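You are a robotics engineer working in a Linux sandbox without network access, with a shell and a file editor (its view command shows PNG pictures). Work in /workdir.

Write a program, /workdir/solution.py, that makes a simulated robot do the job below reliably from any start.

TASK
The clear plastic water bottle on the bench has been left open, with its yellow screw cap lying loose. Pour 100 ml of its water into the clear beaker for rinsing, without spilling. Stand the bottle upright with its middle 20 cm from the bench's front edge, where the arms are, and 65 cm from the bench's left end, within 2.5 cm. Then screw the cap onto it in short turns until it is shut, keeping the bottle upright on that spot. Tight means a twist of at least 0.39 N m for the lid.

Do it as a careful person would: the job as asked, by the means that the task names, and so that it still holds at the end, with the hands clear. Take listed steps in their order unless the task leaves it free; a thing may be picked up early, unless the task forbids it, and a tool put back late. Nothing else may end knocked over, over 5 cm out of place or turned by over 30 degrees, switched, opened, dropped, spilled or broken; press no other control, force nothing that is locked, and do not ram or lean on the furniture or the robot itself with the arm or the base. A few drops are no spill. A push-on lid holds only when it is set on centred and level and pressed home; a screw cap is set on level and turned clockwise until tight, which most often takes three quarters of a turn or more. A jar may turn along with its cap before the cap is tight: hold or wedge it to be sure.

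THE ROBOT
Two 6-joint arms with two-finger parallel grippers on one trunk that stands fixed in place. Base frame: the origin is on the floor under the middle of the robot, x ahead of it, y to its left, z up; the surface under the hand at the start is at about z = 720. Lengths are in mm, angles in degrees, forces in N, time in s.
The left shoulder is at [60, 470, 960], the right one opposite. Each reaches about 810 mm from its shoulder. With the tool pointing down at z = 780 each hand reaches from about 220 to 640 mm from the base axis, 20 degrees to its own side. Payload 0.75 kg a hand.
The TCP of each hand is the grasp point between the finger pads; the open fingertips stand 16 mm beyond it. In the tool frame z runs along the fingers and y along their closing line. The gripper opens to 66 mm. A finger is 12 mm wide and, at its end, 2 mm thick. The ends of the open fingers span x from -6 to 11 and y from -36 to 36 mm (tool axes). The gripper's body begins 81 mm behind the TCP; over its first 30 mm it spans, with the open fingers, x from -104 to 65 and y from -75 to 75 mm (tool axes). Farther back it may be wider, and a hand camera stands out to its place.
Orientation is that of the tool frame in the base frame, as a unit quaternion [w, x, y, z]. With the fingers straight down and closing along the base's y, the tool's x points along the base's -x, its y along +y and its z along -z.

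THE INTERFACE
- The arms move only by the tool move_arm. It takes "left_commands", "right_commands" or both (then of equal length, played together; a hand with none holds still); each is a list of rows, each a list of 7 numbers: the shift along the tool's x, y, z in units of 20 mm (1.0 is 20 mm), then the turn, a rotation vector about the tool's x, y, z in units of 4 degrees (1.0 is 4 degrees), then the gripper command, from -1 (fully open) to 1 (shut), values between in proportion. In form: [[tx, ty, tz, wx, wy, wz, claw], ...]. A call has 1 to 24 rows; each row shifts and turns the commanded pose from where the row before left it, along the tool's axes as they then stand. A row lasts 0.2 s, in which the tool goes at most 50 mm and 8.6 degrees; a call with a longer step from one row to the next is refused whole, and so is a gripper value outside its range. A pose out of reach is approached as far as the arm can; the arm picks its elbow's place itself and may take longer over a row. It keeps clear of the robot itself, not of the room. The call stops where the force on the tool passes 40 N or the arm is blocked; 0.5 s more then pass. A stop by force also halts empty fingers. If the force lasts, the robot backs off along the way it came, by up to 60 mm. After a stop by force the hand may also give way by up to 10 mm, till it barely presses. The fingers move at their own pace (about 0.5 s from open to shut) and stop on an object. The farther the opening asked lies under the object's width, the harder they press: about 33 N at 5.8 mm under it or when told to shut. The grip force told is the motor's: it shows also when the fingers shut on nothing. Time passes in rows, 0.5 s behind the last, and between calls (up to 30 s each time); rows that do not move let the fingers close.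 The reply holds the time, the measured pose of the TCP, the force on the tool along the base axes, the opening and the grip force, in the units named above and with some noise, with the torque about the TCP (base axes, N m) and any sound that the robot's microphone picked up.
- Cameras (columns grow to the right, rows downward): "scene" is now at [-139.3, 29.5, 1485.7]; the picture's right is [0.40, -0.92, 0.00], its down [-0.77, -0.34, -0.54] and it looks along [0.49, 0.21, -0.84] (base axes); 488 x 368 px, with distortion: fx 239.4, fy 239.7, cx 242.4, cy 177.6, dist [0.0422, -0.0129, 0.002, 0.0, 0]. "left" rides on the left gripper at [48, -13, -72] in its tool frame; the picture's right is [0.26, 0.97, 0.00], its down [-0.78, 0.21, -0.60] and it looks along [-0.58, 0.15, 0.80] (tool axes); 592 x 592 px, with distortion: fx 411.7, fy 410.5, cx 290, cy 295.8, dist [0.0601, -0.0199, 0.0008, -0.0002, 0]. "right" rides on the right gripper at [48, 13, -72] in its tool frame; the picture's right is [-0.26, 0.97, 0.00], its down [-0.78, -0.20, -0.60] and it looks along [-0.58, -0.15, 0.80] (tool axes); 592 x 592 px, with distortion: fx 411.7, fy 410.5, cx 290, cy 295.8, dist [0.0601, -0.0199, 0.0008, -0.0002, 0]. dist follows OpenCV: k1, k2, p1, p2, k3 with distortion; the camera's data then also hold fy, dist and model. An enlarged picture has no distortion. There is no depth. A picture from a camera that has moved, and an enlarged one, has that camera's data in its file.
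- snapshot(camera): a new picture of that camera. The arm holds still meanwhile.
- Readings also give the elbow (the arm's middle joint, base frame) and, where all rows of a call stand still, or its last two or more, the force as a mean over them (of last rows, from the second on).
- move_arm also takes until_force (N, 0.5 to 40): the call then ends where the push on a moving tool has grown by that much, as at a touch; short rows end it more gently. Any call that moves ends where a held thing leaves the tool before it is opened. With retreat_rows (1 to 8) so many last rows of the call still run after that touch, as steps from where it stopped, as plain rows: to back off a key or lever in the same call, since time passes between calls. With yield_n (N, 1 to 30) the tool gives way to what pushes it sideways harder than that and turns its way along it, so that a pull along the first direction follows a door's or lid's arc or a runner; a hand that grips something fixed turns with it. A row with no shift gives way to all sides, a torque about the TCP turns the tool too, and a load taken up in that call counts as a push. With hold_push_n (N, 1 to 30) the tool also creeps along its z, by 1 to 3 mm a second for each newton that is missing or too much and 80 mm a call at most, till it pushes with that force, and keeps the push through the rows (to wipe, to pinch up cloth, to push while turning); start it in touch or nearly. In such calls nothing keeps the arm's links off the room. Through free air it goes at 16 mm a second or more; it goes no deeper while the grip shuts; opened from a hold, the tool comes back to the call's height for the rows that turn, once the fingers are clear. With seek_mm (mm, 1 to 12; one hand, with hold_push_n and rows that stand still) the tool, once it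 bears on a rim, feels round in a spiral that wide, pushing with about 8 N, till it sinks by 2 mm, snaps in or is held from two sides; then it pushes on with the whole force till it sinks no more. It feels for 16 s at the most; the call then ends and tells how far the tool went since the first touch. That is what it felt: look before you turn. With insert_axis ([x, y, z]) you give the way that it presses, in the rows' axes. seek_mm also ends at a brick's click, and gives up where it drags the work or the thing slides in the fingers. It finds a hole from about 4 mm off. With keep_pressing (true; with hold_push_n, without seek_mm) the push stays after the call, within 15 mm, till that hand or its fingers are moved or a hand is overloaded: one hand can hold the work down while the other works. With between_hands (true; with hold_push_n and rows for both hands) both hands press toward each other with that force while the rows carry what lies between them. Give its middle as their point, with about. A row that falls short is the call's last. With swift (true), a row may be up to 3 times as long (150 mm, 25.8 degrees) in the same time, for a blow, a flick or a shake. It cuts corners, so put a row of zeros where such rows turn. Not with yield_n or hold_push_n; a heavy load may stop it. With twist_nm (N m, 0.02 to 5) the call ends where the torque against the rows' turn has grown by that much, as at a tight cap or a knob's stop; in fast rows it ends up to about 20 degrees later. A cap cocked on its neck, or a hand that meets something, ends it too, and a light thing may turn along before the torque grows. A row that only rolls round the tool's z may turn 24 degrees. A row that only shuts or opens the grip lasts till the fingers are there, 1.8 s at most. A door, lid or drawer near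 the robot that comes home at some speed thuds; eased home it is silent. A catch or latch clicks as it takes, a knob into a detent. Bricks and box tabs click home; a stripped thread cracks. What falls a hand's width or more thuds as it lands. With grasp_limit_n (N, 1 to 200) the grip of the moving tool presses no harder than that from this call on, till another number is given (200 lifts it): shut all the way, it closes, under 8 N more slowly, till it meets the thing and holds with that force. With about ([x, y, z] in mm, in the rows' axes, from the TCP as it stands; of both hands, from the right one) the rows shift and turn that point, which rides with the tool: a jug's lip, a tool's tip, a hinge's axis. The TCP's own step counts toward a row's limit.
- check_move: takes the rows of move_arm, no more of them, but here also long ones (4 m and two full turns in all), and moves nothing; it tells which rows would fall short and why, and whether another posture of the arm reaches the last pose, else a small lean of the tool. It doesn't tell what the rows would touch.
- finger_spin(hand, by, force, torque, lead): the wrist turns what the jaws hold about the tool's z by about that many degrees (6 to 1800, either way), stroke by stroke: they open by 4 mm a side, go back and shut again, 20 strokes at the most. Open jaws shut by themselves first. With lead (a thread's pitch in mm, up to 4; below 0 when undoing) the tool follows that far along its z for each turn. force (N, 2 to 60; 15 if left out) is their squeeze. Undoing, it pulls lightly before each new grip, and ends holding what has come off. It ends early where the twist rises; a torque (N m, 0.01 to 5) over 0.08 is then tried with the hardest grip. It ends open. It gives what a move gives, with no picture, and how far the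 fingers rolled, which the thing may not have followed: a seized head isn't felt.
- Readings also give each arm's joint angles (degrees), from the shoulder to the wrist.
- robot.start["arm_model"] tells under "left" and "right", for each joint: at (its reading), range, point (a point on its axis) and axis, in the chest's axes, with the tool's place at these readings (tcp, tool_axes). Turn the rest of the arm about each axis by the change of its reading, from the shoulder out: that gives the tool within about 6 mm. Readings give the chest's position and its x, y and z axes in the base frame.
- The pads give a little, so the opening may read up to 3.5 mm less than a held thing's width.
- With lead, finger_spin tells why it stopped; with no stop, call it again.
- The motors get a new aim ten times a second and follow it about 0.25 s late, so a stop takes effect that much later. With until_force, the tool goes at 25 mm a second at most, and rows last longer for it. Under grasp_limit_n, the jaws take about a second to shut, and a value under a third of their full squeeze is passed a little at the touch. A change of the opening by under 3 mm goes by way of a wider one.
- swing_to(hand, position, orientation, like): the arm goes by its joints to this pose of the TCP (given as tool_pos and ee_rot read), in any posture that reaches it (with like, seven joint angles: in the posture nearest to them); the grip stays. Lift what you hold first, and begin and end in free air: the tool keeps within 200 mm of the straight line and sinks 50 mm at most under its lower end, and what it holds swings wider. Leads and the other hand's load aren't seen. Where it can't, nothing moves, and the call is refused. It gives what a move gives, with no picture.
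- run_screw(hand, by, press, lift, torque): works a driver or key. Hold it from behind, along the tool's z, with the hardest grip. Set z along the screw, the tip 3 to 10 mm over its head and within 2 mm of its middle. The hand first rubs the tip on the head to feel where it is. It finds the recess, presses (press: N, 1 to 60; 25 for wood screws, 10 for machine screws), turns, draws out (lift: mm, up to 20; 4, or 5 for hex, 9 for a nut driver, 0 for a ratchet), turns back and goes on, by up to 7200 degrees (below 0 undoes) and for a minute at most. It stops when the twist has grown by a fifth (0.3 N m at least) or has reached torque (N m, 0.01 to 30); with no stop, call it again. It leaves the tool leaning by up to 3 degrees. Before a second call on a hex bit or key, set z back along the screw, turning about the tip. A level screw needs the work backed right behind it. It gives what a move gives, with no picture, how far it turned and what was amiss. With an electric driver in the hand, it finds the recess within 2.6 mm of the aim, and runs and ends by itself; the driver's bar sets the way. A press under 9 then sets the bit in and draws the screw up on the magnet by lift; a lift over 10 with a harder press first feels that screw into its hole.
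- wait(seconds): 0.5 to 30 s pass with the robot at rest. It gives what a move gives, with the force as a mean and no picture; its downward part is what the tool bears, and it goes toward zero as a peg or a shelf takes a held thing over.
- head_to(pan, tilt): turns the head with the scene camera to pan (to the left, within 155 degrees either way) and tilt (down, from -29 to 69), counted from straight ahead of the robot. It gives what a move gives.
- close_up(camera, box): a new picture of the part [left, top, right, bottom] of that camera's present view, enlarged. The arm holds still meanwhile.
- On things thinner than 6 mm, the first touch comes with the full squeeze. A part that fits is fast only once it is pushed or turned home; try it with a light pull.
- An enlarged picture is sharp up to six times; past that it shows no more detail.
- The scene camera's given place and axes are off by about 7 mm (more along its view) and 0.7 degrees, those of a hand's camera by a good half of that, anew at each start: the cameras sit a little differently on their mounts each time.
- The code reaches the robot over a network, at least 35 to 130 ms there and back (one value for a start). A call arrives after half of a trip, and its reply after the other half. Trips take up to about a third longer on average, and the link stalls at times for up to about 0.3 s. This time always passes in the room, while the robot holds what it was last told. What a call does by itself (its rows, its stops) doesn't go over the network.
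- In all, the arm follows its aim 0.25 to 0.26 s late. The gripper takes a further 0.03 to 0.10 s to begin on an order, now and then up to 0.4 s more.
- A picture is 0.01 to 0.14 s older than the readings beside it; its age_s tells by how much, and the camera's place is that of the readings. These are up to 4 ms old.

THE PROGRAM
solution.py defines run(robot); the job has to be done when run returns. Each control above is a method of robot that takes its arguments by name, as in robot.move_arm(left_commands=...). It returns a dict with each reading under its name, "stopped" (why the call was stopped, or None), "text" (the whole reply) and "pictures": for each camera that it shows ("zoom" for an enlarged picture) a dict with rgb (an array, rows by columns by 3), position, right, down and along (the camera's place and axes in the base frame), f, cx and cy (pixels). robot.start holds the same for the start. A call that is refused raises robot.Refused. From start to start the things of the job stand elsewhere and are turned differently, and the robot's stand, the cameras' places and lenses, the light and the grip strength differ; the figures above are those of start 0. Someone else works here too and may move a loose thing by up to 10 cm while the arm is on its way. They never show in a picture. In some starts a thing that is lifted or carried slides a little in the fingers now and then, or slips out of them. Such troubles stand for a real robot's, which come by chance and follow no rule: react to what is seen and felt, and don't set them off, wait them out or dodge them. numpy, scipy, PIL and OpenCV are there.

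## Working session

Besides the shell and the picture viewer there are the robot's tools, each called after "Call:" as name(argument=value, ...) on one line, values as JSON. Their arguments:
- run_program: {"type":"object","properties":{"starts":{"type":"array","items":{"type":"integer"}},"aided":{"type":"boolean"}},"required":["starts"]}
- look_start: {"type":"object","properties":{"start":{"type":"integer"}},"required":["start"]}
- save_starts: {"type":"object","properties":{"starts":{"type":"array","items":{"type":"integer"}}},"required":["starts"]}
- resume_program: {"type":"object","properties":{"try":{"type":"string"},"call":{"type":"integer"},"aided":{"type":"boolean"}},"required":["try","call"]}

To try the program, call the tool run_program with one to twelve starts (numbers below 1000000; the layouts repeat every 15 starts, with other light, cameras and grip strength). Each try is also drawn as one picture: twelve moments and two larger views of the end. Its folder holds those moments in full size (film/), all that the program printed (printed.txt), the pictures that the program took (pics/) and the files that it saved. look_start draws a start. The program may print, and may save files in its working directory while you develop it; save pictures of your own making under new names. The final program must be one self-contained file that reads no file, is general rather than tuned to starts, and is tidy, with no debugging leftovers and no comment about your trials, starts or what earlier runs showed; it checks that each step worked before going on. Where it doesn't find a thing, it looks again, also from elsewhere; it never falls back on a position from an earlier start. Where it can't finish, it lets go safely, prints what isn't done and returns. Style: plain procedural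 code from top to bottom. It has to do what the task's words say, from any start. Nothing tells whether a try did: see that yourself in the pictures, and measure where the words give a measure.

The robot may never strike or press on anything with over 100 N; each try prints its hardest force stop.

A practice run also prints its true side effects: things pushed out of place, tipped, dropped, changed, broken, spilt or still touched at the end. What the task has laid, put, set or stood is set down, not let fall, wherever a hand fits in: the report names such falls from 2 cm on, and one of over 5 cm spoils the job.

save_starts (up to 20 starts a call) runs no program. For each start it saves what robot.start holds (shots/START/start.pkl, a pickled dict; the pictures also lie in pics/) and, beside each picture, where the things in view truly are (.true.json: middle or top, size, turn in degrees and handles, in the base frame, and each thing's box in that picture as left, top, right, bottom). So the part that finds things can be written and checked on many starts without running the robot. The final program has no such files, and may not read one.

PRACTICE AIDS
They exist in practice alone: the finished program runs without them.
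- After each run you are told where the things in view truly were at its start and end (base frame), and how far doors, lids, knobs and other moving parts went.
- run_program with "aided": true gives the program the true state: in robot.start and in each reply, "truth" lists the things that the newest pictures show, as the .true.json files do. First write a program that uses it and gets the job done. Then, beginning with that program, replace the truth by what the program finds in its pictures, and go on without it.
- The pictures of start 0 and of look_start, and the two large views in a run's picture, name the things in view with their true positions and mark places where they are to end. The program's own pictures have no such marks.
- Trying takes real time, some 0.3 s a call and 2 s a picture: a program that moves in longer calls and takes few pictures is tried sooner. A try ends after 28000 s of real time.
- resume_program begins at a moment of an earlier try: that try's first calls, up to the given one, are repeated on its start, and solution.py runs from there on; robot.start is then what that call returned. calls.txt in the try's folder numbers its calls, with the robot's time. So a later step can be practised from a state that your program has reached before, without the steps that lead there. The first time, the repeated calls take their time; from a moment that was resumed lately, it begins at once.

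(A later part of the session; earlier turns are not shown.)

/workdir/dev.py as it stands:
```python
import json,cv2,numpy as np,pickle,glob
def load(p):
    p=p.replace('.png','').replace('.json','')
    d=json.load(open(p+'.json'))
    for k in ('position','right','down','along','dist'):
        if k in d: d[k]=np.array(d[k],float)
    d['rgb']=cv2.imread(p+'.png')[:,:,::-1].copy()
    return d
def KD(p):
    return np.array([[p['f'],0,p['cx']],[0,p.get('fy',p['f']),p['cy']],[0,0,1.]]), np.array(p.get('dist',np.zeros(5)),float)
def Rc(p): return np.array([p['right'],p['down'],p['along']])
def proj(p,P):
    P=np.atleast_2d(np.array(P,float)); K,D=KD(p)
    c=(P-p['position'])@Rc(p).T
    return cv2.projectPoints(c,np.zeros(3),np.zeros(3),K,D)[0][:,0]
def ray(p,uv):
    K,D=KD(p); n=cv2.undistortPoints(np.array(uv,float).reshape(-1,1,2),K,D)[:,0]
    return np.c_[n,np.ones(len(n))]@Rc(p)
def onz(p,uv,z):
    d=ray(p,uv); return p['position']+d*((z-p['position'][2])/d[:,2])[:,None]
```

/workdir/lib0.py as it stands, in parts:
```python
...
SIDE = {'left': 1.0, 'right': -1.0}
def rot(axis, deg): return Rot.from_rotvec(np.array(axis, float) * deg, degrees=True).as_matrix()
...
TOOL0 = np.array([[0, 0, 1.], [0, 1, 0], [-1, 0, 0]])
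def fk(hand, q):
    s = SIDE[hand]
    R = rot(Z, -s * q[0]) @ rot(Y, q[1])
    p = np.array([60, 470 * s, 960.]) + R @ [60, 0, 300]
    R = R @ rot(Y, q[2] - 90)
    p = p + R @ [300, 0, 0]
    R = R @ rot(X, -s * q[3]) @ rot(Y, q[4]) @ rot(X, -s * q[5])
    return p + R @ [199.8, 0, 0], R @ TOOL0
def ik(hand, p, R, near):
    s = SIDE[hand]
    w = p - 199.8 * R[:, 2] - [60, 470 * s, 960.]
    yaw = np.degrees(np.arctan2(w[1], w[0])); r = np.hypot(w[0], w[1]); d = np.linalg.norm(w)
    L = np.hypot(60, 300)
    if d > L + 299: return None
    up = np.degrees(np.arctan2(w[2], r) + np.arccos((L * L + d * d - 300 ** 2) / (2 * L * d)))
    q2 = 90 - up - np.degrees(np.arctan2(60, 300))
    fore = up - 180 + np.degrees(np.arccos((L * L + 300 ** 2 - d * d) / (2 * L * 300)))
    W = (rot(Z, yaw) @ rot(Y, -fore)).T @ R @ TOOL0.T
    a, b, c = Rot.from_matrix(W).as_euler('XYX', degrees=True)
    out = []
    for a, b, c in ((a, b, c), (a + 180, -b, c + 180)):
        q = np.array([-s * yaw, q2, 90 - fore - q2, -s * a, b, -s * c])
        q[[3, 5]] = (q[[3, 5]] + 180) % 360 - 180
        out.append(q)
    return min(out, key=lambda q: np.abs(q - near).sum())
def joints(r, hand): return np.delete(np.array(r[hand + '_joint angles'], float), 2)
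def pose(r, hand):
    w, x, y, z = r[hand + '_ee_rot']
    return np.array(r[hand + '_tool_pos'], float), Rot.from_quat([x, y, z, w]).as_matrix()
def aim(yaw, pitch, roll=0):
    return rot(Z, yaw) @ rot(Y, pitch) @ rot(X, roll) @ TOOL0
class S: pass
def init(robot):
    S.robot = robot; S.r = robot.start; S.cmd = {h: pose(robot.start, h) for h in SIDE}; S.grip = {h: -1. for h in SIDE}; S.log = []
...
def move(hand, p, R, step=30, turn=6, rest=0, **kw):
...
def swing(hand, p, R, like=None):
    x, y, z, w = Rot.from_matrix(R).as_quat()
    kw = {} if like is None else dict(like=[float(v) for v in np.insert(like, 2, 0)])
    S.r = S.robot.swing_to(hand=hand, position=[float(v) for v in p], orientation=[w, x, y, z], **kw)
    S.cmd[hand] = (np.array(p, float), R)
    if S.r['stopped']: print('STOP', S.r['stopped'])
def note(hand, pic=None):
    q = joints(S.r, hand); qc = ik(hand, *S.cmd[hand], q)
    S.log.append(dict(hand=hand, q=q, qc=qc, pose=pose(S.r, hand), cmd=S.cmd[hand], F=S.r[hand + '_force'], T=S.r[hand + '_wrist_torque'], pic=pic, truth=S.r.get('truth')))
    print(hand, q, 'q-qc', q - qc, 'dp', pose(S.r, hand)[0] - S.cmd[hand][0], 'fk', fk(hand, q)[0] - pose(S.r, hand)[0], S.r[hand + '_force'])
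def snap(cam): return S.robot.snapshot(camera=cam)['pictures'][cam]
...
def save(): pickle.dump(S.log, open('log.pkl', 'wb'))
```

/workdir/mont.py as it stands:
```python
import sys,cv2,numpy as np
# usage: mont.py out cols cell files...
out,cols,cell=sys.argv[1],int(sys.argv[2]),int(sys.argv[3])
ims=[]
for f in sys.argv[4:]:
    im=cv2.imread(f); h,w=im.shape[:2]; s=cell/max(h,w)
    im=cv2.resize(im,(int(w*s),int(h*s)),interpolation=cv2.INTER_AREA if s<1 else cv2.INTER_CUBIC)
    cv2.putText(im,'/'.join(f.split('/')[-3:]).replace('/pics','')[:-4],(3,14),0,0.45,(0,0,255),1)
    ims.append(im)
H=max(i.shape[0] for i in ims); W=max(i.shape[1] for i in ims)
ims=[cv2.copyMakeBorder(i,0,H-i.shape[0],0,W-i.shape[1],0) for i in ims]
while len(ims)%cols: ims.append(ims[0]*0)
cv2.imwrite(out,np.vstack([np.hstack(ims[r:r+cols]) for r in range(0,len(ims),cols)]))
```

Call:
run_program(starts=[0], aided=true)

```text
start 0: the program ran to its end; ended at 68 s after 53 calls; force stops 0; side effects: none; picture: runs/003_start0/film.png
truly, at the start (base frame, mm): deionised water bottle middle [360.0, -56.0, 826.0], turned -82.0 degrees; lab beaker middle [441.0, 45.0, 767.0], turned -8.0 degrees; bench top top [510.0, -320.0, 720.0], turned -90.0 degrees; lid middle [290.0, 100.0, 726.0], turned -90.0 degrees; creased connector part middle [509.0, -190.0, 736.0], turned -105.0 degrees; lot card middle [490.0, -300.0, 721.0], turned -95.0 degrees; tester switch middle [557.0, 0.0, 746.0], turned to -12.0 degrees (shut -12.0, open 12.0); sponge middle [470.0, 230.0, 735.0]; test button middle [600.0, 18.0, 776.0], slid to -0.0 (shut 0.0, open 3.0); connector part middle [504.0, -385.0, 736.0], turned -98.0 degrees; tester socket contacts middle [598.0, 100.0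, 773.0], slid to -0.0 (shut 0.0, open 2.0)
truly, at the end (base frame, mm): deionised water bottle middle [360.0, -56.0, 826.0], turned -82.0 degrees; lab beaker middle [441.0, 45.0, 767.0], turned -8.0 degrees; bench top top [510.0, -320.0, 720.0], turned -90.0 degrees; ioniser fan middle [570.0, 548.0, 835.0], turned to -0.0 degrees (shut 0.0, open 360.0); bench ioniser middle [570.0, 547.0, 812.0], turned -90.0 degrees; board two forty-three socket contacts middle [516.0, -562.0, 723.0], slid to -0.0 (shut 0.0, open 2.0); connector part middle [519.0, -456.0, 736.0], turned -70.0 degrees; circuit board middle [530.0, -560.0, 723.0], turned -82.0 degrees; connector part middle [504.0, -385.0, 736.0], turned -98.0 degrees; lot card middle [490.0, -300.0, 721.0], turned -95.0 degrees; board two forty-two socket contacts middle [548.0, -743.0, 749.0], slid to -0.0 (shut 0.0, open 2.0)
truly, parts that move: tester switch turns from -12 (shut) to 12 (open) degrees: -12 at the start, -12 to -12 on the way, -12 at the end; test button slides from 0 (shut) to 3 (open) mm: -0 at the start, -0 to -0 on the way, -0 at the end; tester socket contacts slides from 0 (shut) to 2 (open) mm: -0 at the start, -0 to -0 on the way, -0 at the end; ioniser fan turns from 0 (shut) to 360 (open) degrees: -0 at the start, -0 to -0 on the way, -0 at the end; flux remover spray trigger turns from 0 (shut) to 20 (open) degrees: -0 at the start, -0 to -0 on the way, -0 at the end; parts scale tare button slides from 0 (shut) to 2 (open) mm: -0 at the start, -0 to -0 on the way, -0 at the end; board two forty-three socket contacts slides from 0 (shut) to 2 (open) mm: -0 at the start, -0 to -0 on the way, -0 at the end; board two forty-two socket contacts slides from 0 (shut) to 2 (open) mm: -0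 at the start, -0 to -0 on the way, -0 at the end
8  6.7 86.  39.8] q-qc [ 0.18  1.87 -0.54  0.07  0.61  0.16] dp [  0.84  -2.24 -12.82] fk [ 0.07 -0.36 -0.42] [18.8, -11.7, 6.2]
left [46.5 14.  79.9  6.3 82.  81.3] q-qc [-0.21  1.58 -0.66  0.4   0.39 -0.48] dp [ 1.79 -1.42 -8.03] fk [ 0.4  -0.55 -0.53] [13.0, -11.8, 4.3]
left [ 39.5  42.7  23.5  -0.6 109.9  51.4] q-qc [ 0.2   0.01 -0.99  0.83  0.41  0.6 ] dp [-3.24 -3.46  5.48] fk [ 0.35 -0.08 -0.68] [-3.2, 1.8, 2.0]
left [ 37.   26.4  56.8   1.3 101.7  52.5] q-qc [ 0.13  1.76 -0.4   0.26  0.15 -0.14] dp [  1.09  -3.02 -12.35] fk [ 0.25 -0.46  0.04] [18.2, -14.0, 6.4]
right [43.6 27.6 61.3  0.4 78.4 64. ] q-qc [-0.01  0.1  -0.83  0.2   0.69 -0.4 ] dp [0.16 0.39 4.1 ] fk [-0.16  0.35 -0.58] [-15.1, -14.4, -7.4]
right [42.1 23.7 66.9 -4.4 92.1 90.9] q-qc [ 0.32  2.02 -0.83  0.36  0.38 -0.2 ] dp [  0.07   4.92 -11.65] fk [ 0.01  0.32 -0.55] [10.2, 9.5, -0.3]
right [37.5 40.  38.7 15.4 86.5 90. ] q-qc [ 0.34 -0.14 -0.45 -0.05  0.92  0.17] dp [-4.14  0.93  3.83] fk [ 0.08  0.19 -0.62] [-21.5, -16.3, -8.1]
right [43.3 27.3 65.3 24.1 86.7 84.4] q-qc [-0.02  1.59 -0.18 -0.3   0.24  0.14] dp [  0.97  -0.15 -13.23] fk [0.64 0.16 0.04] [-1.6, -1.5, -6.3]
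right [39.  11.8 77.6 -0.5 98.1 53. ] q-qc [-0.02  1.61 -0.88  0.27  0.25  0.13] dp [ 3.1   2.84 -6.78] fk [-0.03  0.7   0.15] [14.5, 11.2, 2.4]
right [ 45.4  26.2  63.5  -3.7  71.8 102.9] q-qc [ 0.01 -0.4   0.44  0.08  0.44 -0.34] dp [-2.4  -2.77  1.35] fk [-0.12  0.69 -0.82] [-12.7, -13.7, -3.8]
right [38.7 19.5 76.9  8.5 84.4 55.6] q-qc [ 0.1   2.05 -1.14  0.04  0.38  0.27] dp [  2.84   3.31 -10.25] fk [0.1  0.23 0.11] [13.5, 14.0, 0.9]
right [35.7  5.9 88.8 11.1 88.4 83.1] q-qc [ 0.17  1.24 -0.46 -0.11 -0.13 -0.23] dp [ 1.81  2.34 -5.9 ] fk [ 0.75  0.39 -0.02] [12.0, 10.6, 1.4]
right [ 48.8  36.4  41.3  26.8 100.7  64.5] q-qc [ 0.03 -0.19 -0.49 -0.5   0.46  0.52] dp [ 0.54 -1.73  3.37] fk [-0.04  0.25  0.05] [-17.2, -20.4, -10.7]
right [53.2 17.7 78.2 -5.  76.3 87.7] q-qc [ 0.07  1.64 -0.53 -0.09  0.29 -0.1 ] dp [  1.06   1.78 -10.68] fk [0.17 0.29 0.1 ] [12.9, 15.8, 3.6]
right [53.6 21.3 71.   1.7 78.1 73. ] q-qc [-0.06 -0.45  0.29 -0.4  -0.05  0.06] dp [ 0.52 -2.13  2.55] fk [ 0.23  0.05 -0.34] [-11.5, -15.7, -6.2]
right [40.8 10.8 89.5  6.9 61.7 51.2] q-qc [ 0.1   1.62 -0.61  0.24  0.45 -0.04] dp [ 0.89  2.35 -9.84] fk [-0.19  0.4  -0.06] [12.6, 13.0, 2.9]
right [ 56.2  23.9  62.1 -10.7  88.4 104.1] q-qc [-0.05 -0.96  0.98  0.04 -0.75 -0.09] dp [-0.8  -2.09  3.17] fk [ 0.14  0.54 -0.09] [-10.5, -17.6, -8.6]
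```

```bash
cd /workdir; ls runs/003_start0 runs/003_start0/pics | head -30; sed -i 's/\[60, 0, 300\]/[59.55, 0, 300]/; s/np.hypot(60, 300)/np.hypot(59.55, 300)/; s/np.arctan2(60, 300)/np.arctan2(59.55, 300)/' lib0.py; python3 mont.py /tmp/a.png 4 400 $(ls runs/003_start0/pics/*png | sed -n '4,11p;25,28p')
```

```text
runs/003_start0:
calls.txt
film
film.png
log.pkl
pics
printed.txt
solution.py

runs/003_start0/pics:
000_left.json
000_left.png
000_right.json
000_right.png
000_scene.json
000_scene.png
005_scene.json
005_scene.png
006_zoom.json
006_zoom.png
008_left.json
008_left.png
011_left.json
011_left.png
013_left.json
013_left.png
016_left.json
016_left.png
018_left.json
018_left.png
```

View /tmp/a.png

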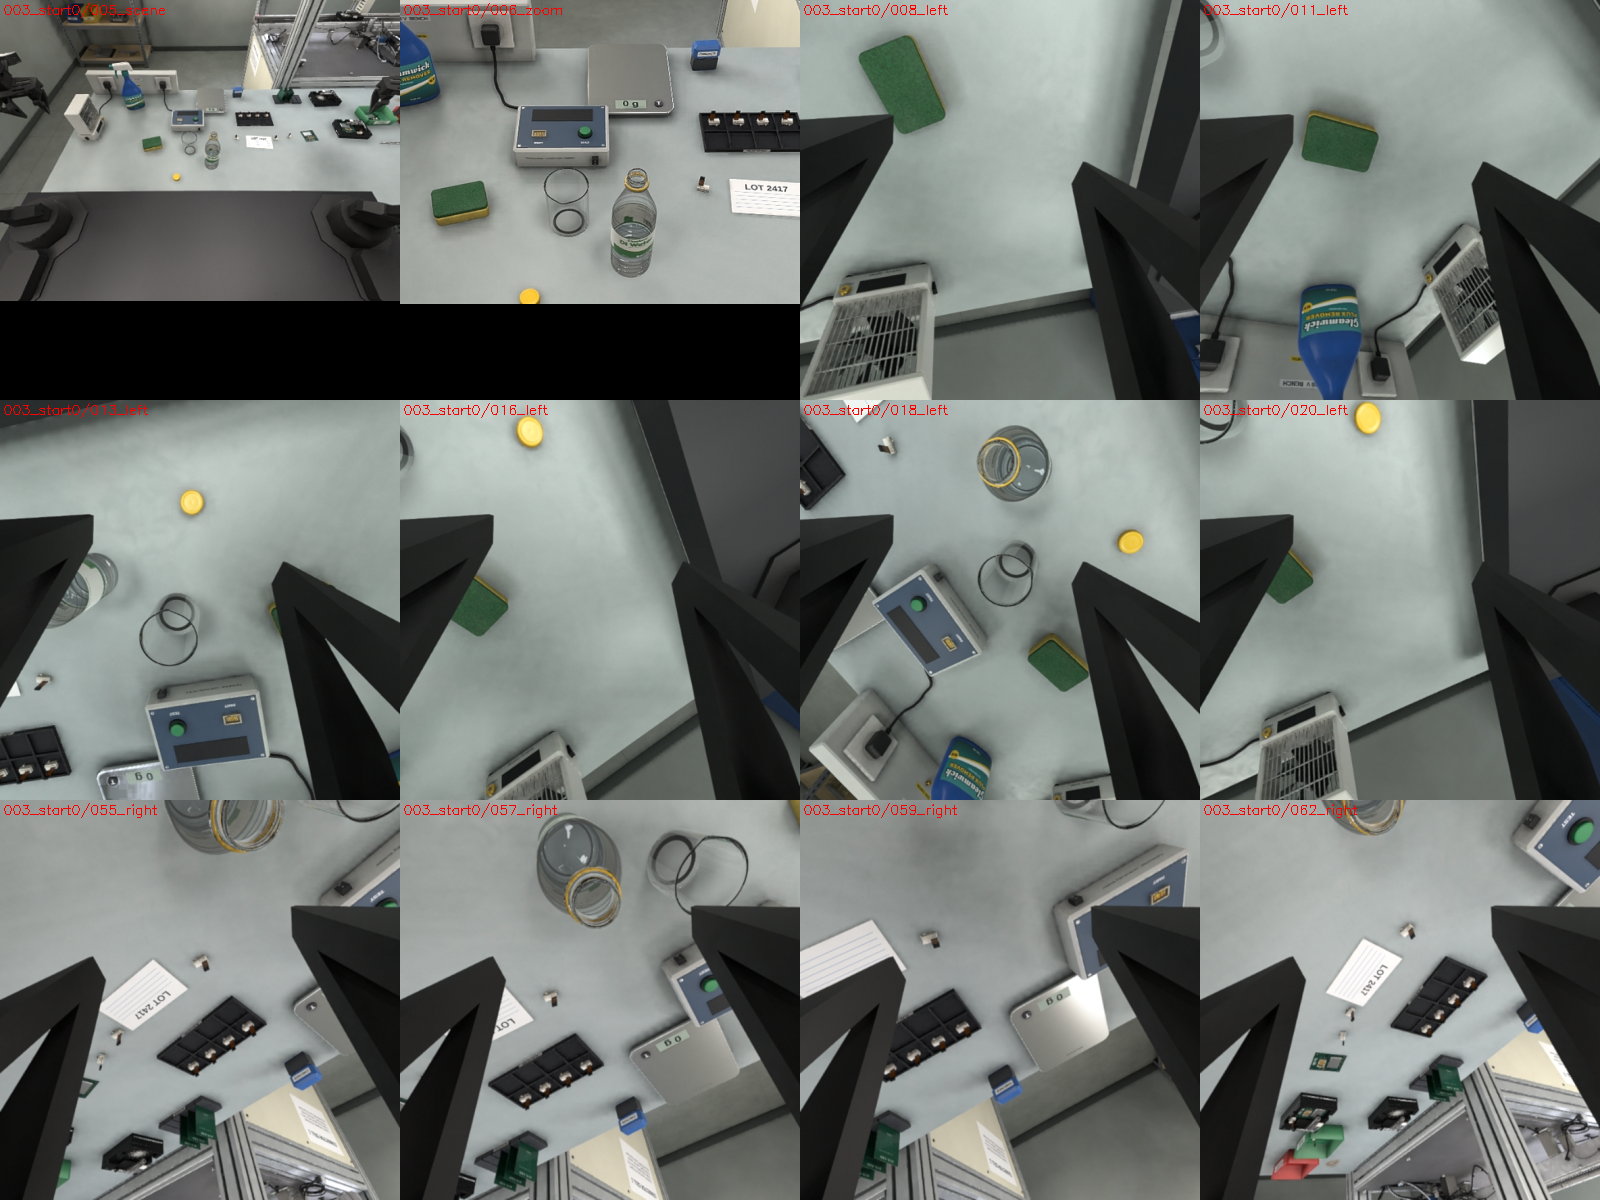

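```bash
cd /workdir; cat > ba.py <<'EOF'
from dev import *
from lib0 import fk, rot, SIDE, X,Y,Z, TOOL0
from scipy.optimize import least_squares
from scipy.spatial.transform import Rotation as Ro
import scipy.sparse as sp, sys
np.set_printoptions(precision=2,suppress=True,linewidth=160)
def feats(p,hand):
    g=cv2.cvtColor(p['rgb'],cv2.COLOR_RGB2GRAY)
    g2=cv2.resize(g,None,fx=1,fy=1)
    m=np.full(g.shape,255,np.uint8)
    if hand!='scene':
        poly=[np.array([[0,160],[150,160],[150,220],[0,480]]),np.array([[395,270],[420,225],[592,330],[592,592],[460,592]])]
        for q in poly:
            if hand=='right': q=np.c_[580-q[:,0],q[:,1]-6]; q[q[:,0]>570,0]=592
            cv2.fillPoly(m,[q],0)
    k,d=cv2.SIFT_create(contrastThreshold=0.012,enable_precise_upscale=True).detectAndCompute(g,m)
    uv=np.array([a.pt for a in k]); K,D=KD(p)
    d=np.sqrt(d/d.sum(1,keepdims=True))
    return cv2.undistortPoints(uv.reshape(-1,1,2),K,D)[:,0],d
def tracks(L):
    F=[feats(e['pic'],e['hand']) for e in L]
    par={}
    def find(a):
        while par.setdefault(a,a)!=a: a=par[a]
        return a
    bf=cv2.BFMatcher()
    for i in range(len(L)):
        for j in range(i):
            m=[a for a,b in bf.knnMatch(F[i][1],F[j][1],k=2) if a.distance<0.75*b.distance]
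            if len(m)<12: continue
            a=F[i][0][[x.queryIdx for x in m]]; b=F[j][0][[x.trainIdx for x in m]]
            E,ok=cv2.findEssentialMat(a,b,np.eye(3),cv2.RANSAC,0.999,1.0/410)
            if ok is None or ok.sum()<12: continue
            for x,o in zip(m,ok.ravel()):
                if o: par[find((i,x.queryIdx))]=find((j,x.trainIdx))
    T={}
    for a in list(par): T.setdefault(find(a),[]).append(a)
    return [[(i,F[i][0][k]) for i,k in t] for t in T.values() if len(t)>=3 and len({i for i,k in t})==len(t)]
def tri(t,C,R):
    A=np.zeros((3,3));b=np.zeros(3)
    for i,u in t:
        d=R[i].T@[u[0],u[1],1];d/=np.linalg.norm(d);M=np.eye(3)-np.outer(d,d);A+=M;b+=M@C[i]
    return np.linalg.solve(A+1e-9*np.eye(3),b),np.linalg.eigvalsh(A)[0]
def solve(L,T,cams,x0,sig,anch=(),iters=25,verbose=True):
    """cams(x)->C,R ; schur LM"""
    x=x0.copy(); C,R=cams(x)
    PT=[tri(t,C,R) for t in T]
    keep=[k for k,(P,e) in enumerate(PT) if e>0.004 and all((R[i]@(P-C[i]))[2]>60 for i,u in T[k])]
    T=[T[k] for k in keep]+[a[1] for a in anch]; P=np.array([PT[k][0] for k in keep]+[a[0] for a in anch],float)
    ci=np.array([i for t in T for i,u in t]);pi=np.array([k for k,t in enumerate(T) for _ in t]);U=np.array([u for t in T for i,u in t])
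    fs=np.array([e['pic']['f'] for e in L])[ci][:,None]
    def res(C,R,P):
        c=np.einsum('nij,nj->ni',R[ci],P[pi]-C[ci]); return (c[:,:2]/c[:,2:]-U)*fs
    na=len(anch)
    for it in range(iters):
        C,R=cams(x); r=res(C,R,P); e=np.linalg.norm(r,axis=1)
        s=max(0.6,30*0.6**it); w=1/(1+(e/s)**2)/max(0.4,s/3)**2
        Jx=np.stack([(res(*cams(x+1e-4*d),P)-r)/1e-4 for d in np.eye(len(x))],-1)
        Jp=np.stack([(res(C,R,P+1e-3*d)-r)/1e-3 for d in np.eye(3)],-1)
        Hxx=np.einsum('n,nia,nib->ab',w,Jx,Jx,optimize=True)+np.diag(1/sig**2); gx=np.einsum('n,nia,ni->a',w,Jx,r)+x/sig**2
        Hpp=np.zeros((len(P),3,3))+1e-5*np.eye(3);Hxp=np.zeros((len(P),len(x),3));gp=np.zeros((len(P),3))
        np.add.at(Hpp,pi,np.einsum('n,nia,nib->nab',w,Jp,Jp));np.add.at(Hxp,pi,np.einsum('n,nia,nib->nab',w,Jx,Jp));np.add.at(gp,pi,np.einsum('n,nia,ni->na',w,Jp,r))
        if na: Hpp[-na:]+=np.eye(3)*10; gp[-na:]+=10*(P[-na:]-np.array([a[0] for a in anch]))
        Hi=np.linalg.inv(Hpp); B=Hxp@Hi
        Hs=Hxx-np.einsum('pac,pbc->ab',B,Hxp,optimize=True)
        dx=-np.linalg.solve(Hs,gx-np.einsum('pac,pc->a',B,gp))
        dp=-np.einsum('pab,pb->pa',Hi,gp+np.einsum('pab,a->pb',Hxp,dx))
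        x+=dx;P+=np.clip(dp,-100,100)
    e=np.linalg.norm(res(*cams(x),P),axis=1)
    if verbose: print('pts',len(P),'obs',len(e),'median',np.median(e).round(3),'<1px',(e<1).mean().round(3))
    solve.e=e;solve.ci=ci
    return x,P,np.sqrt(np.diag(np.linalg.inv(Hs)))
if __name__=='__main__':
    L=pickle.load(open(sys.argv[1]+'/log.pkl','rb'))
    T=tracks(L); pickle.dump(T,open(sys.argv[1]+'/tracks.pkl','wb')); print(len(T))
EOF
python3 ba.py runs/003_start0
cat > t2.py <<'EOF'
from ba import *
d=sys.argv[1]
L=pickle.load(open(d+'/log.pkl','rb'));T=pickle.load(open(d+'/tracks.pkl','rb'))
C0=np.array([e['pic']['position'] for e in L]);R0=np.array([Ro.from_matrix(Rc(e['pic'])).as_matrix() for e in L])
def free(x):
    x=x.reshape(-1,6); return C0+x[:,3:], R0@Ro.from_rotvec(x[:,:3],degrees=True).as_matrix().transpose(0,2,1)
sig=np.concatenate([[.7]*3+[7]*3 if e['hand']=='scene' else [4]*3+[10]*3 for e in L])*1.
x,P,sd=solve(L,T,free,np.zeros(len(sig)),sig)
C,R=free(x); pickle.dump((C,R,P),open(d+'/free.pkl','wb'))
for i,e in enumerate(L):
    if e['hand']=='scene': print('scene',x.reshape(-1,6)[i]); continue
    p,Rt=e['pose']; dR=R[i].T@R0[i]; tcp=C[i]+dR@(p-C0[i])
    print(e['hand'][0],e['q'],'rotbase',x.reshape(-1,6)[i,:3],'rottool',Rt.T@x.reshape(-1,6)[i,:3],'tcp',tcp-p,((solve.ci==i)&(solve.e<1)).sum(), sd.reshape(-1,6)[i,:3].max().round(2))
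EOF
python3 t2.py runs/003_start0
```

```text
739
pts 643 obs 2774 median 0.225 <1px 0.87
scene [ 0.35  0.15 -0.66  0.41  2.14 -4.07]
scene [ 0.34  0.18 -0.62  0.05  2.45 -2.41]
l [ 32.1  19.6  72.9   6.6  94.  102.2] rotbase [-2.16  0.93  1.27] rottool [-0.04  2.5  -0.95] tcp [-3.38 -2.58  2.12] 50 0.4
l [ 43.1  26.9  60.   -2.6 107.5  62. ] rotbase [-1.86  0.57  0.8 ] rottool [ 1.61  1.3  -0.38] tcp [-3.24  0.57  1.36] 134 0.37
l [ 47.2  33.1  48.5  13.2 114.7  23.4] rotbase [-1.52  0.71  0.78] rottool [ 1.84 -0.12 -0.16] tcp [-0.27 -0.3   3.12] 41 0.37
l [ 36.2  20.8  68.6  17.5 105.8  87.1] rotbase [-1.92  0.78  1.09] rottool [ 0.92  2.13 -0.33] tcp [-3.72  0.27  3.24] 35 0.39
l [55.7 35.6 38.3  5.4 90.6 95.4] rotbase [-1.6   1.61  0.52] rottool [ 0.32  2.06 -1.05] tcp [-5.69  1.03  2.02] 106 0.36
l [ 43.3  30.9  49.3  10.8 112.6 106.2] rotbase [-1.61  1.14  0.72] rottool [-0.12  2.08 -0.2 ] tcp [-4.8  -0.55  1.43] 42 0.4
l [30.8 22.3 64.8  6.7 86.  39.8] rotbase [-2.31  0.26  1.04] rottool [ 2.22  0.44 -1.17] tcp [-1.73 -0.14  2.99] 130 0.37
l [46.5 14.  79.9  6.3 82.  81.3] rotbase [-1.75  1.09  1.33] rottool [ 0.92  1.79 -1.41] tcp [-4.3  -0.3   1.95] 109 0.37
l [ 39.5  42.7  23.5  -0.6 109.9  51.4] rotbase [-2.15  0.46  0.16] rottool [ 2.    0.89 -0.31] tcp [-3.42  2.01  2.53] 124 0.37
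l [ 37.   26.4  56.8   1.3 101.7  52.5] rotbase [-2.09  0.47  0.74] rottool [ 1.94  1.04 -0.55] tcp [-2.58  0.36  2.26] 126 0.37
r [43.6 27.6 61.3  0.4 78.4 64. ] rotbase [-1.11 -0.02  2.79] rottool [ 0.77  0.17 -2.89] tcp [ 3.3  -1.41 -0.89] 118 0.36
r [42.1 23.7 66.9 -4.4 92.1 90.9] rotbase [-0.54  0.93  2.8 ] rottool [ 0.83  0.08 -2.88] tcp [ 1.02 -3.72  0.22] 143 0.36
r [37.5 40.  38.7 15.4 86.5 90. ] rotbase [-0.64 -0.64  2.88] rottool [ 0.68 -0.14 -2.94] tcp [ 1.17 -3.44 -2.69] 74 0.36
r [43.3 27.3 65.3 24.1 86.7 84.4] rotbase [ 0.2  -0.57  2.96] rottool [ 0.72 -0.15 -2.93] tcp [ 1.55 -0.8  -4.34] 64 0.37
r [39.  11.8 77.6 -0.5 98.1 53. ] rotbase [-0.2   0.86  2.87] rottool [ 0.61  0.47 -2.9 ] tcp [ 2.07 -0.29 -1.04] 117 0.36
r [ 45.4  26.2  63.5  -3.7  71.8 102.9] rotbase [-1.42 -0.02  2.66] rottool [ 0.77 -0.28 -2.9 ] tcp [ 1.78 -3.98 -0.73] 166 0.36
r [38.7 19.5 76.9  8.5 84.4 55.6] rotbase [-0.19  0.27  3.01] rottool [ 0.65  0.41 -2.93] tcp [ 2.67 -0.15 -1.14] 121 0.36
r [35.7  5.9 88.8 11.1 88.4 83.1] rotbase [0.17 0.11 3.05] rottool [ 0.57  0.09 -3.01] tcp [-0.26 -2.42 -2.04] 97 0.37
r [ 48.8  36.4  41.3  26.8 100.7  64.5] rotbase [ 0.59 -0.7   2.96] rottool [ 0.48  0.15 -3.06] tcp [ 3.62  0.23 -3.61] 58 0.36
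r [53.2 17.7 78.2 -5.  76.3 87.7] rotbase [-1.11  0.25  2.76] rottool [ 0.8  -0.04 -2.87] tcp [ 3.98 -1.88 -0.48] 134 0.36
r [53.6 21.3 71.   1.7 78.1 73. ] rotbase [-0.91  0.    2.84] rottool [ 0.8   0.18 -2.86] tcp [ 4.72 -0.02 -0.46] 103 0.36
r [40.8 10.8 89.5  6.9 61.7 51.2] rotbase [-1.16 -0.43  2.81] rottool [ 0.73  0.26 -2.97] tcp [ 3.67  1.07 -0.65] 74 0.36
r [ 56.2  23.9  62.1 -10.7  88.4 104.1] rotbase [-1.28  0.62  2.61] rottool [ 0.88 -0.15 -2.84] tcp [ 3.   -3.56  0.27] 163 0.36
```

```bash
cd /workdir; cat > t3.py <<'EOF'
from ba import *
from lib0 import ik
d=sys.argv[1]
L=pickle.load(open(d+'/log.pkl','rb'));T=pickle.load(open(d+'/tracks.pkl','rb'))
C0=np.array([e['pic']['position'] for e in L]);R0=np.array([Ro.from_matrix(Rc(e['pic'])).as_matrix() for e in L])
def frames(hand,q):
    s=SIDE[hand]; ax=[];pt=[]
    p=np.array([60,470*s,960.]); ax.append(-s*Z);pt.append(p)
    R=rot(Z,-s*q[0]); ax.append(R@Y);pt.append(p); R=R@rot(Y,q[1]); p=p+R@[59.55,0,300]; ax.append(R@Y);pt.append(p)
    R=R@rot(Y,q[2]-90); p=p+R@[300,0,0]; ax.append(-s*R@X);pt.append(p); R=R@rot(X,-s*q[3]); ax.append(R@Y);pt.append(p)
    R=R@rot(Y,q[4]); ax.append(-s*R@X);pt.append(p)
    return np.array(ax),np.array(pt)
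def basis(e,i,mode):
    ax,pt=frames(e['hand'],e['q']); p,Rt=e['pose']; c=C0[i]
    J=np.c_[ax,np.cross(ax,c-pt)*np.pi/180].T
    B=[J, np.block([[Rt,np.zeros((3,3))],[np.zeros((3,3)),Rt]])]; sg=[[1,1,1,3,3,3],[.5]*3+[4]*3]
    if 'g' in mode:
        g=np.einsum('ij,ij->i',ax,np.cross(p-pt,-Z))/300; B.append(J*g); sg.append([1]*6)
    if 'b' in mode:
        B.append(J*np.tanh((e['q']-e['qc'])/0.3)); sg.append([.3]*6)
    if 't' in mode:
        B.append(np.r_[np.zeros((3,3)),np.eye(3)]); sg.append([5]*3)
    if 'r' in mode:
        B.append(np.r_[np.eye(3),np.cross(np.eye(3),c-p).T*np.pi/180]); sg.append([3]*3)
    if 'w' in mode:
        B.append(np.r_[ax.T,np.zeros((3,6))]); sg.append([1]*6)
    return np.hstack(B),np.concatenate(sg)
for mode in sys.argv[2:]:
    Bs=[]
    for i,e in enumerate(L):
        if e['hand']!='scene': b,sg=basis(e,i,mode); break
    n=len(sg)
    for i,e in enumerate(L):
        B=np.zeros((6,6+2*n))
        if e['hand']=='scene': B[:,:6]=np.eye(6)
        else:
            o=6+n*(e['hand']=='right'); B[:,o:o+n]=basis(e,i,mode)[0]
        Bs.append(B)
    Bs=np.array(Bs); sig=np.r_[[.7]*3,[7]*3,sg,sg]
    def cams(x):
        x=Bs@x; return C0+x[:,3:], R0@Ro.from_rotvec(x[:,:3],degrees=True).as_matrix().transpose(0,2,1)
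    print('mode',mode); x,P,sd=solve(L,T,cams,np.zeros(len(sig)),sig)
    print(x[:6]);print(x[6:6+n]);print(x[6+n:]);print('sd',sd[6:6+n])
EOF
python3 t3.py runs/003_start0 - g b gb gbt gbtr
```

```text
mode -
pts 643 obs 2774 median 0.276 <1px 0.862
[ 0.2   0.24 -0.22 -0.15 -1.46 -0.01]
[-0.67 -0.02 -0.25  2.54 -0.68  0.36 -0.48 -0.22 -0.55 -0.02  2.04  0.51]
[-0.18  0.18 -0.44 -0.12  0.85 -3.46  0.15  0.09 -0.   -5.8   0.33  2.4 ]
sd [0.02 0.04 0.03 0.02 0.03 0.47 0.02 0.02 0.47 0.18 0.44 0.19]
mode g
pts 643 obs 2774 median 0.26 <1px 0.864
[ 0.27  0.14 -0.16 -2.06 -1.31  0.34]
[-0.59 -0.71  1.13  2.43 -0.71  1.07 -0.53 -0.24 -0.    0.44  2.43 -0.79  0.    0.2  -0.98 -0.12  0.54 -0.03]
[-0.03  0.26 -0.57 -0.12  0.87 -3.47  0.14  0.05  0.02 -5.57  0.33  2.3   0.   -0.1   0.07 -0.06 -0.14 -0.07]
sd [0.03 0.16 0.16 0.02 0.03 0.48 0.02 0.03 0.47 0.21 0.45 0.39 1.   0.05 0.1  0.08 0.12 1.  ]
mode b
pts 643 obs 2774 median 0.257 <1px 0.861
[ 0.23  0.16 -0.23 -1.35 -1.57 -0.12]
[-0.61 -0.21 -0.13  2.46 -0.68  1.   -0.56 -0.25  0.08  0.05  2.32  1.08  0.03 -0.06 -0.06  0.03 -0.01  0.02]
[-0.18  0.13 -0.42 -0.16  0.84 -3.6   0.13  0.1   0.12 -5.61  0.35  2.4  -0.01  0.    0.   -0.01 -0.02 -0.01]
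sd [0.03 0.05 0.05 0.03 0.03 0.48 0.02 0.03 0.48 0.2  0.44 0.25 0.01 0.01 0.01 0.01 0.01 0.01]
mode gb
pts 643 obs 2774 median 0.249 <1px 0.862
[ 0.26  0.14 -0.21 -1.78 -1.38 -0.09]
[-0.58 -0.44  0.62  2.48 -0.71  0.97 -0.57 -0.28 -0.04  0.42  2.4  -0.32  0.    0.13 -0.66 -0.02  0.26 -0.02  0.02 -0.02 -0.03 -0.02  0.    0.01]
[-0.1   0.22 -0.49 -0.15  0.86 -3.54  0.13  0.08  0.08 -5.6   0.29  2.42  0.   -0.06  0.02  0.04 -0.06 -0.06  0.    0.    0.   -0.01 -0.01 -0.01]
sd [0.03 0.19 0.19 0.03 0.03 0.49 0.03 0.03 0.49 0.23 0.47 0.44 1.   0.06 0.13 0.08 0.14 1.   0.01 0.01 0.01 0.02 0.01 0.01]
mode gbt
pts 643 obs 2774 median 0.249 <1px 0.863
[ 0.27  0.15 -0.28 -1.25 -0.9  -0.02]
[-0.54 -0.42  0.63  2.48 -0.71  1.   -0.57 -0.26 -0.02  0.32  2.4  -0.35  0.    0.14 -0.66 -0.01  0.27 -0.02  0.02 -0.02 -0.03 -0.01  0.    0.01  0.8  -0.12
  0.59]
[-0.18  0.12 -0.38 -0.16  0.86 -3.55  0.12  0.08  0.09 -5.62  0.26  2.27  0.   -0.03 -0.04  0.03 -0.02 -0.06 -0.    0.    0.   -0.01 -0.01 -0.01 -0.17  0.59
 -0.57]
sd [0.3  0.26 0.25 0.03 0.04 0.49 0.03 0.03 0.49 0.24 0.48 0.57 1.   0.08 0.17 0.09 0.14 1.   0.01 0.01 0.01 0.02 0.01 0.01 3.96 3.09 3.19]
mode gbtr
pts 643 obs 2774 median 0.239 <1px 0.865
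[ 0.34  0.29 -0.28 -0.37 -2.14  0.49]
[-0.37 -0.31  0.51  2.48 -0.66  0.9  -0.58 -0.14 -0.03 -0.42  2.27 -0.72  0.    0.14 -0.55 -0.02  0.18  0.   -0.   -0.01 -0.02 -0.01  0.02  0.02  0.34  0.71
 -0.16 -0.09 -0.24  0.26]
[-0.18  0.03 -0.36 -0.21  0.86 -3.74  0.14  0.01  0.27 -5.19  0.5   2.47  0.    0.06 -0.02  0.07 -0.11 -0.15  0.    0.02  0.01 -0.01 -0.01 -0.01 -0.16  0.38
 -0.08  0.17  0.26 -0.02]
sd [0.3  0.36 0.26 0.04 0.04 0.49 0.03 0.04 0.49 0.29 0.48 0.58 1.   0.11 0.17 0.1  0.17 1.   0.01 0.01 0.01 0.02 0.01 0.01 3.97 3.11 3.21 0.12 0.1  0.09]
```

```bash
cd /workdir
cat > exp.py <<'EOF'
def run(robot):
    init(robot)
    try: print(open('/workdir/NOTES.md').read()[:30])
    except Exception as e: print(e)
    import os; print(os.getcwd())
    robot.head_to(pan=0, tilt=52)
    move('right', [330, -560, 1080], aim(-10, 80))
    move('left', [350, 100, 1000], aim(-50, 90))
    q0 = ik('left', *S.cmd['left'], joints(S.r, 'left'))
    for j, amp in enumerate((1.2, 3.0, 2.4, 1.8, 1.8, 1.8)):
        out = []
        for d in list(np.linspace(0, 1, 7)[1:]) + list(np.linspace(1, -1, 13)[1:]) + list(np.linspace(-1, 0, 7)[1:]):
            q = q0.copy(); q[j] += d * amp
            move('left', *fk('left', q))
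            out.append((d * amp, ik('left', *pose(S.r, 'left'), q0)[j] - q0[j]))
        print(j); print(np.array(out).T)
    move('left', [330, 500, 1080], aim(10, 80))
    R = aim(60, 0); b = np.array([360, -56, 835.])
    p = b - 130 * R[:, 2]
    q = ik('right', p + [0, 0, 130], R, np.array([50, 30, 90, 0, -60, 0])); print(q)
    swing('right', p + [0, 0, 130], R, q); note('right')
    move('right', p, R, rest=2); note('right', snap('right'))
    snap('scene')
    R = aim(-60, 0); p = np.array([441, 45, 830.]) - 170 * R[:, 2]
    R = aim(-60, 60)
    q = ik('left', p + [0, 0, 130], R, np.array([50, 30, 90, 0, -60, 0])); print(q)
    swing('left', p + [0, 0, 130], R, q); note('left')
    move('left', p, R, rest=2); note('left', snap('left'))
    save()
EOF
cat lib0.py exp.py > solution.py
```

```text
(no output)
```

Call:
run_program(starts=[0])

```text
start 0: the program ran to its end; ended at 141 s after 155 calls; force stops 0; side effects: none; picture: runs/004_start0/film.png
truly, at the start (base frame, mm): deionised water bottle middle [360.0, -56.0, 826.0], turned -82.0 degrees; lab beaker middle [441.0, 45.0, 767.0], turned -8.0 degrees; bench top top [510.0, -320.0, 720.0], turned -90.0 degrees; lid middle [290.0, 100.0, 726.0], turned -90.0 degrees; creased connector part middle [509.0, -190.0, 736.0], turned -105.0 degrees; lot card middle [490.0, -300.0, 721.0], turned -95.0 degrees; tester switch middle [557.0, 0.0, 746.0], turned to -12.0 degrees (shut -12.0, open 12.0); sponge middle [470.0, 230.0, 735.0]; test button middle [600.0, 18.0, 776.0], slid to -0.0 (shut 0.0, open 3.0); connector part middle [504.0, -385.0, 736.0], turned -98.0 degrees; tester socket contacts middle [598.0, 100.0, 773.0], slid to -0.0 (shut 0.0, open 2.0)
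truly, at the end (base frame, mm): deionised water bottle middle [360.0, -56.0, 826.0], turned -82.0 degrees; lab beaker middle [441.0, 45.0, 767.0], turned -8.0 degrees; bench top top [510.0, -320.0, 720.0], turned -90.0 degrees; sponge middle [470.0, 230.0, 735.0]; lid middle [290.0, 100.0, 726.0], turned -90.0 degrees; creased connector part middle [509.0, -190.0, 736.0], turned -105.0 degrees; tester socket contacts middle [598.0, 100.0, 773.0], slid to -0.0 (shut 0.0, open 2.0); lot card middle [490.0, -300.0, 721.0], turned -95.0 degrees; tester switch middle [557.0, 0.0, 746.0], turned to -12.0 degrees (shut -12.0, open 12.0); test button middle [600.0, 18.0, 776.0], slid to -0.0 (shut 0.0, open 3.0); continuity tester middle [620.0, 60.0, 748.0], turned -90.0 degrees; connector part middle [504.0, -385.0, 736.0], turned -98.0 degrees; connector part middle [519.0, -456.0, 736.0], turned -70.0 degrees; part tray middle [650.0, -300.0, 724.0], turned -90.0 degrees; ioniser fan middle [570.0, 548.0, 835.0], turned to -0.0 degrees (shut 0.0, open 360.0); bench ioniser middle [570.0, 547.0, 812.0], turned -90.0 degrees
truly, parts that move: tester switch turns from -12 (shut) to 12 (open) degrees: -12 at the start, -12 to -12 on the way, -12 at the end; test button slides from 0 (shut) to 3 (open) mm: -0 at the start, -0 to -0 on the way, -0 at the end; tester socket contacts slides from 0 (shut) to 2 (open) mm: -0 at the start, -0 to -0 on the way, -0 at the end; ioniser fan turns from 0 (shut) to 360 (open) degrees: -0 at the start, -0 to -0 on the way, -0 at the end; flux remover spray trigger turns from 0 (shut) to 20 (open) degrees: -0 at the start, -0 to -0 on the way, -0 at the end
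:30 UTC 22
/workdir/runs/004_start0
0
[[ 0.2   0.4   0.6   0.8   1.    1.2   1.    0.8   0.6   0.4   0.2   0.   -0.2  -0.4  -0.6  -0.8  -1.   -1.2  -1.   -0.8  -0.6  -0.4  -0.2   0.  ]
 [ 0.14  0.14  0.25  0.47  0.7   0.91  0.93  0.84  0.64  0.41  0.14  0.01 -0.19 -0.22 -0.32 -0.61 -0.89 -1.08 -1.07 -1.06 -0.79 -0.65 -0.45 -0.18]]
1
[[ 0.5   1.    1.5   2.    2.5   3.    2.5   2.    1.5   1.    0.5   0.   -0.5  -1.   -1.5  -2.   -2.5  -3.   -2.5  -2.   -1.5  -1.   -0.5   0.  ]
 [-0.09  0.54  1.03  1.81  1.87  2.58  2.64  2.57  2.52  2.55  2.16  1.67  1.31  0.72  0.16 -0.47 -1.21 -1.51 -1.53 -1.59 -1.61 -1.57 -1.27 -0.9 ]]
2
[[ 0.4   0.8   1.2   1.6   2.    2.4   2.    1.6   1.2   0.8   0.4   0.   -0.4  -0.8  -1.2  -1.6  -2.   -2.4  -2.   -1.6  -1.2  -0.8  -0.4   0.  ]
 [ 0.3   0.79  1.67  1.65  2.03  2.51  2.42  2.08  1.93  1.5   0.6   0.17  0.1  -0.03 -0.6  -0.87 -1.32 -1.85 -1.87 -1.52 -1.2  -0.78 -0.39 -0.25]]
3
[[ 0.3   0.6   0.9   1.2   1.5   1.8   1.5   1.2   0.9   0.6   0.3   0.   -0.3  -0.6  -0.9  -1.2  -1.5  -1.8  -1.5  -1.2  -0.9  -0.6  -0.3   0.  ]
 [ 0.2   0.56  1.13  1.13  1.54  1.69  1.59  1.49  1.08  1.13  0.77  0.36  0.   -0.41 -0.41 -0.77 -1.13 -1.38 -1.38 -1.38 -0.62 -0.62 -0.62  0.21]]
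4
[[ 0.3   0.6   0.9   1.2   1.5   1.8   1.5   1.2   0.9   0.6   0.3   0.   -0.3  -0.6  -0.9  -1.2  -1.5  -1.8  -1.5  -1.2  -0.9  -0.6  -0.3   0.  ]
 [ 0.43  0.39  0.47  0.49  1.13  1.63  1.76  1.22  1.23  0.99  0.68  0.32 -0.22 -0.14 -0.62 -0.64 -0.99 -1.46 -1.83 -1.33 -1.36 -0.51 -0.49  0.09]]
5
[[ 0.3   0.6   0.9   1.2   1.5   1.8   1.5   1.2   0.9   0.6   0.3   0.   -0.3  -0.6  -0.9  -1.2  -1.5  -1.8  -1.5  -1.2  -0.9  -0.6  -0.3   0.  ]
 [-0.16  0.22  0.58  0.56  1.11  1.37  1.37  1.3   1.31  0.39  0.4   0.11 -0.05 -0.54 -0.83 -0.82 -1.26 -1.6  -1.6  -1.55 -1.23 -0.81 -0.81 -0.31]]
[ 43.54   6.86 155.4  -17.23 -73.01   5.18]
right [ 43.5   6.9 155.2 -17.1 -72.3   5. ] q-qc [-0.04  0.04 -0.2   0.13  0.71 -0.18] dp [ 1.1   0.38 -1.8 ] fk [ 0.41 -0.21  0.11] [2.6, 2.8, 3.2]
right [ 43.4  41.3 150.  -16.9 -99.7  -3.1] q-qc [-0.14 -4.44  2.24  0.    3.24  0.79] dp [-1.8  -2.02 13.1 ] fk [ 0.17  0.09 -0.12] [-0.2, -2.7, 10.9]
[ 37.86  -3.47 119.15  18.01  37.56 -33.86]
left [ 37.6  -3.5 119.2  17.6  37.9 -33.3] q-qc [-0.26 -0.03  0.05 -0.41  0.34  0.56] dp [ 0.3   2.48 -1.  ] fk [0.17 0.14 0.19] [0.8, 0.3, 5.4]
left [ 38.   13.4 128.8  47.8  14.9 -66.4] q-qc [ 0.14  0.3   0.13  0.2   0.11 -0.35] dp [-2.1  -0.12 -2.7 ] fk [-0.24  0.17 -0.03] [0.9, 0.0, 4.5]
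```

```bash
cd /workdir; ls runs/004_start0/pics/*png; python3 mont.py /tmp/a.png 3 592 $(ls runs/004_start0/pics/*png | tail -3)
```

```text
runs/004_start0/pics/000_left.png
runs/004_start0/pics/000_right.png
runs/004_start0/pics/000_scene.png
runs/004_start0/pics/173_right.png
runs/004_start0/pics/174_scene.png
runs/004_start0/pics/177_left.png
```

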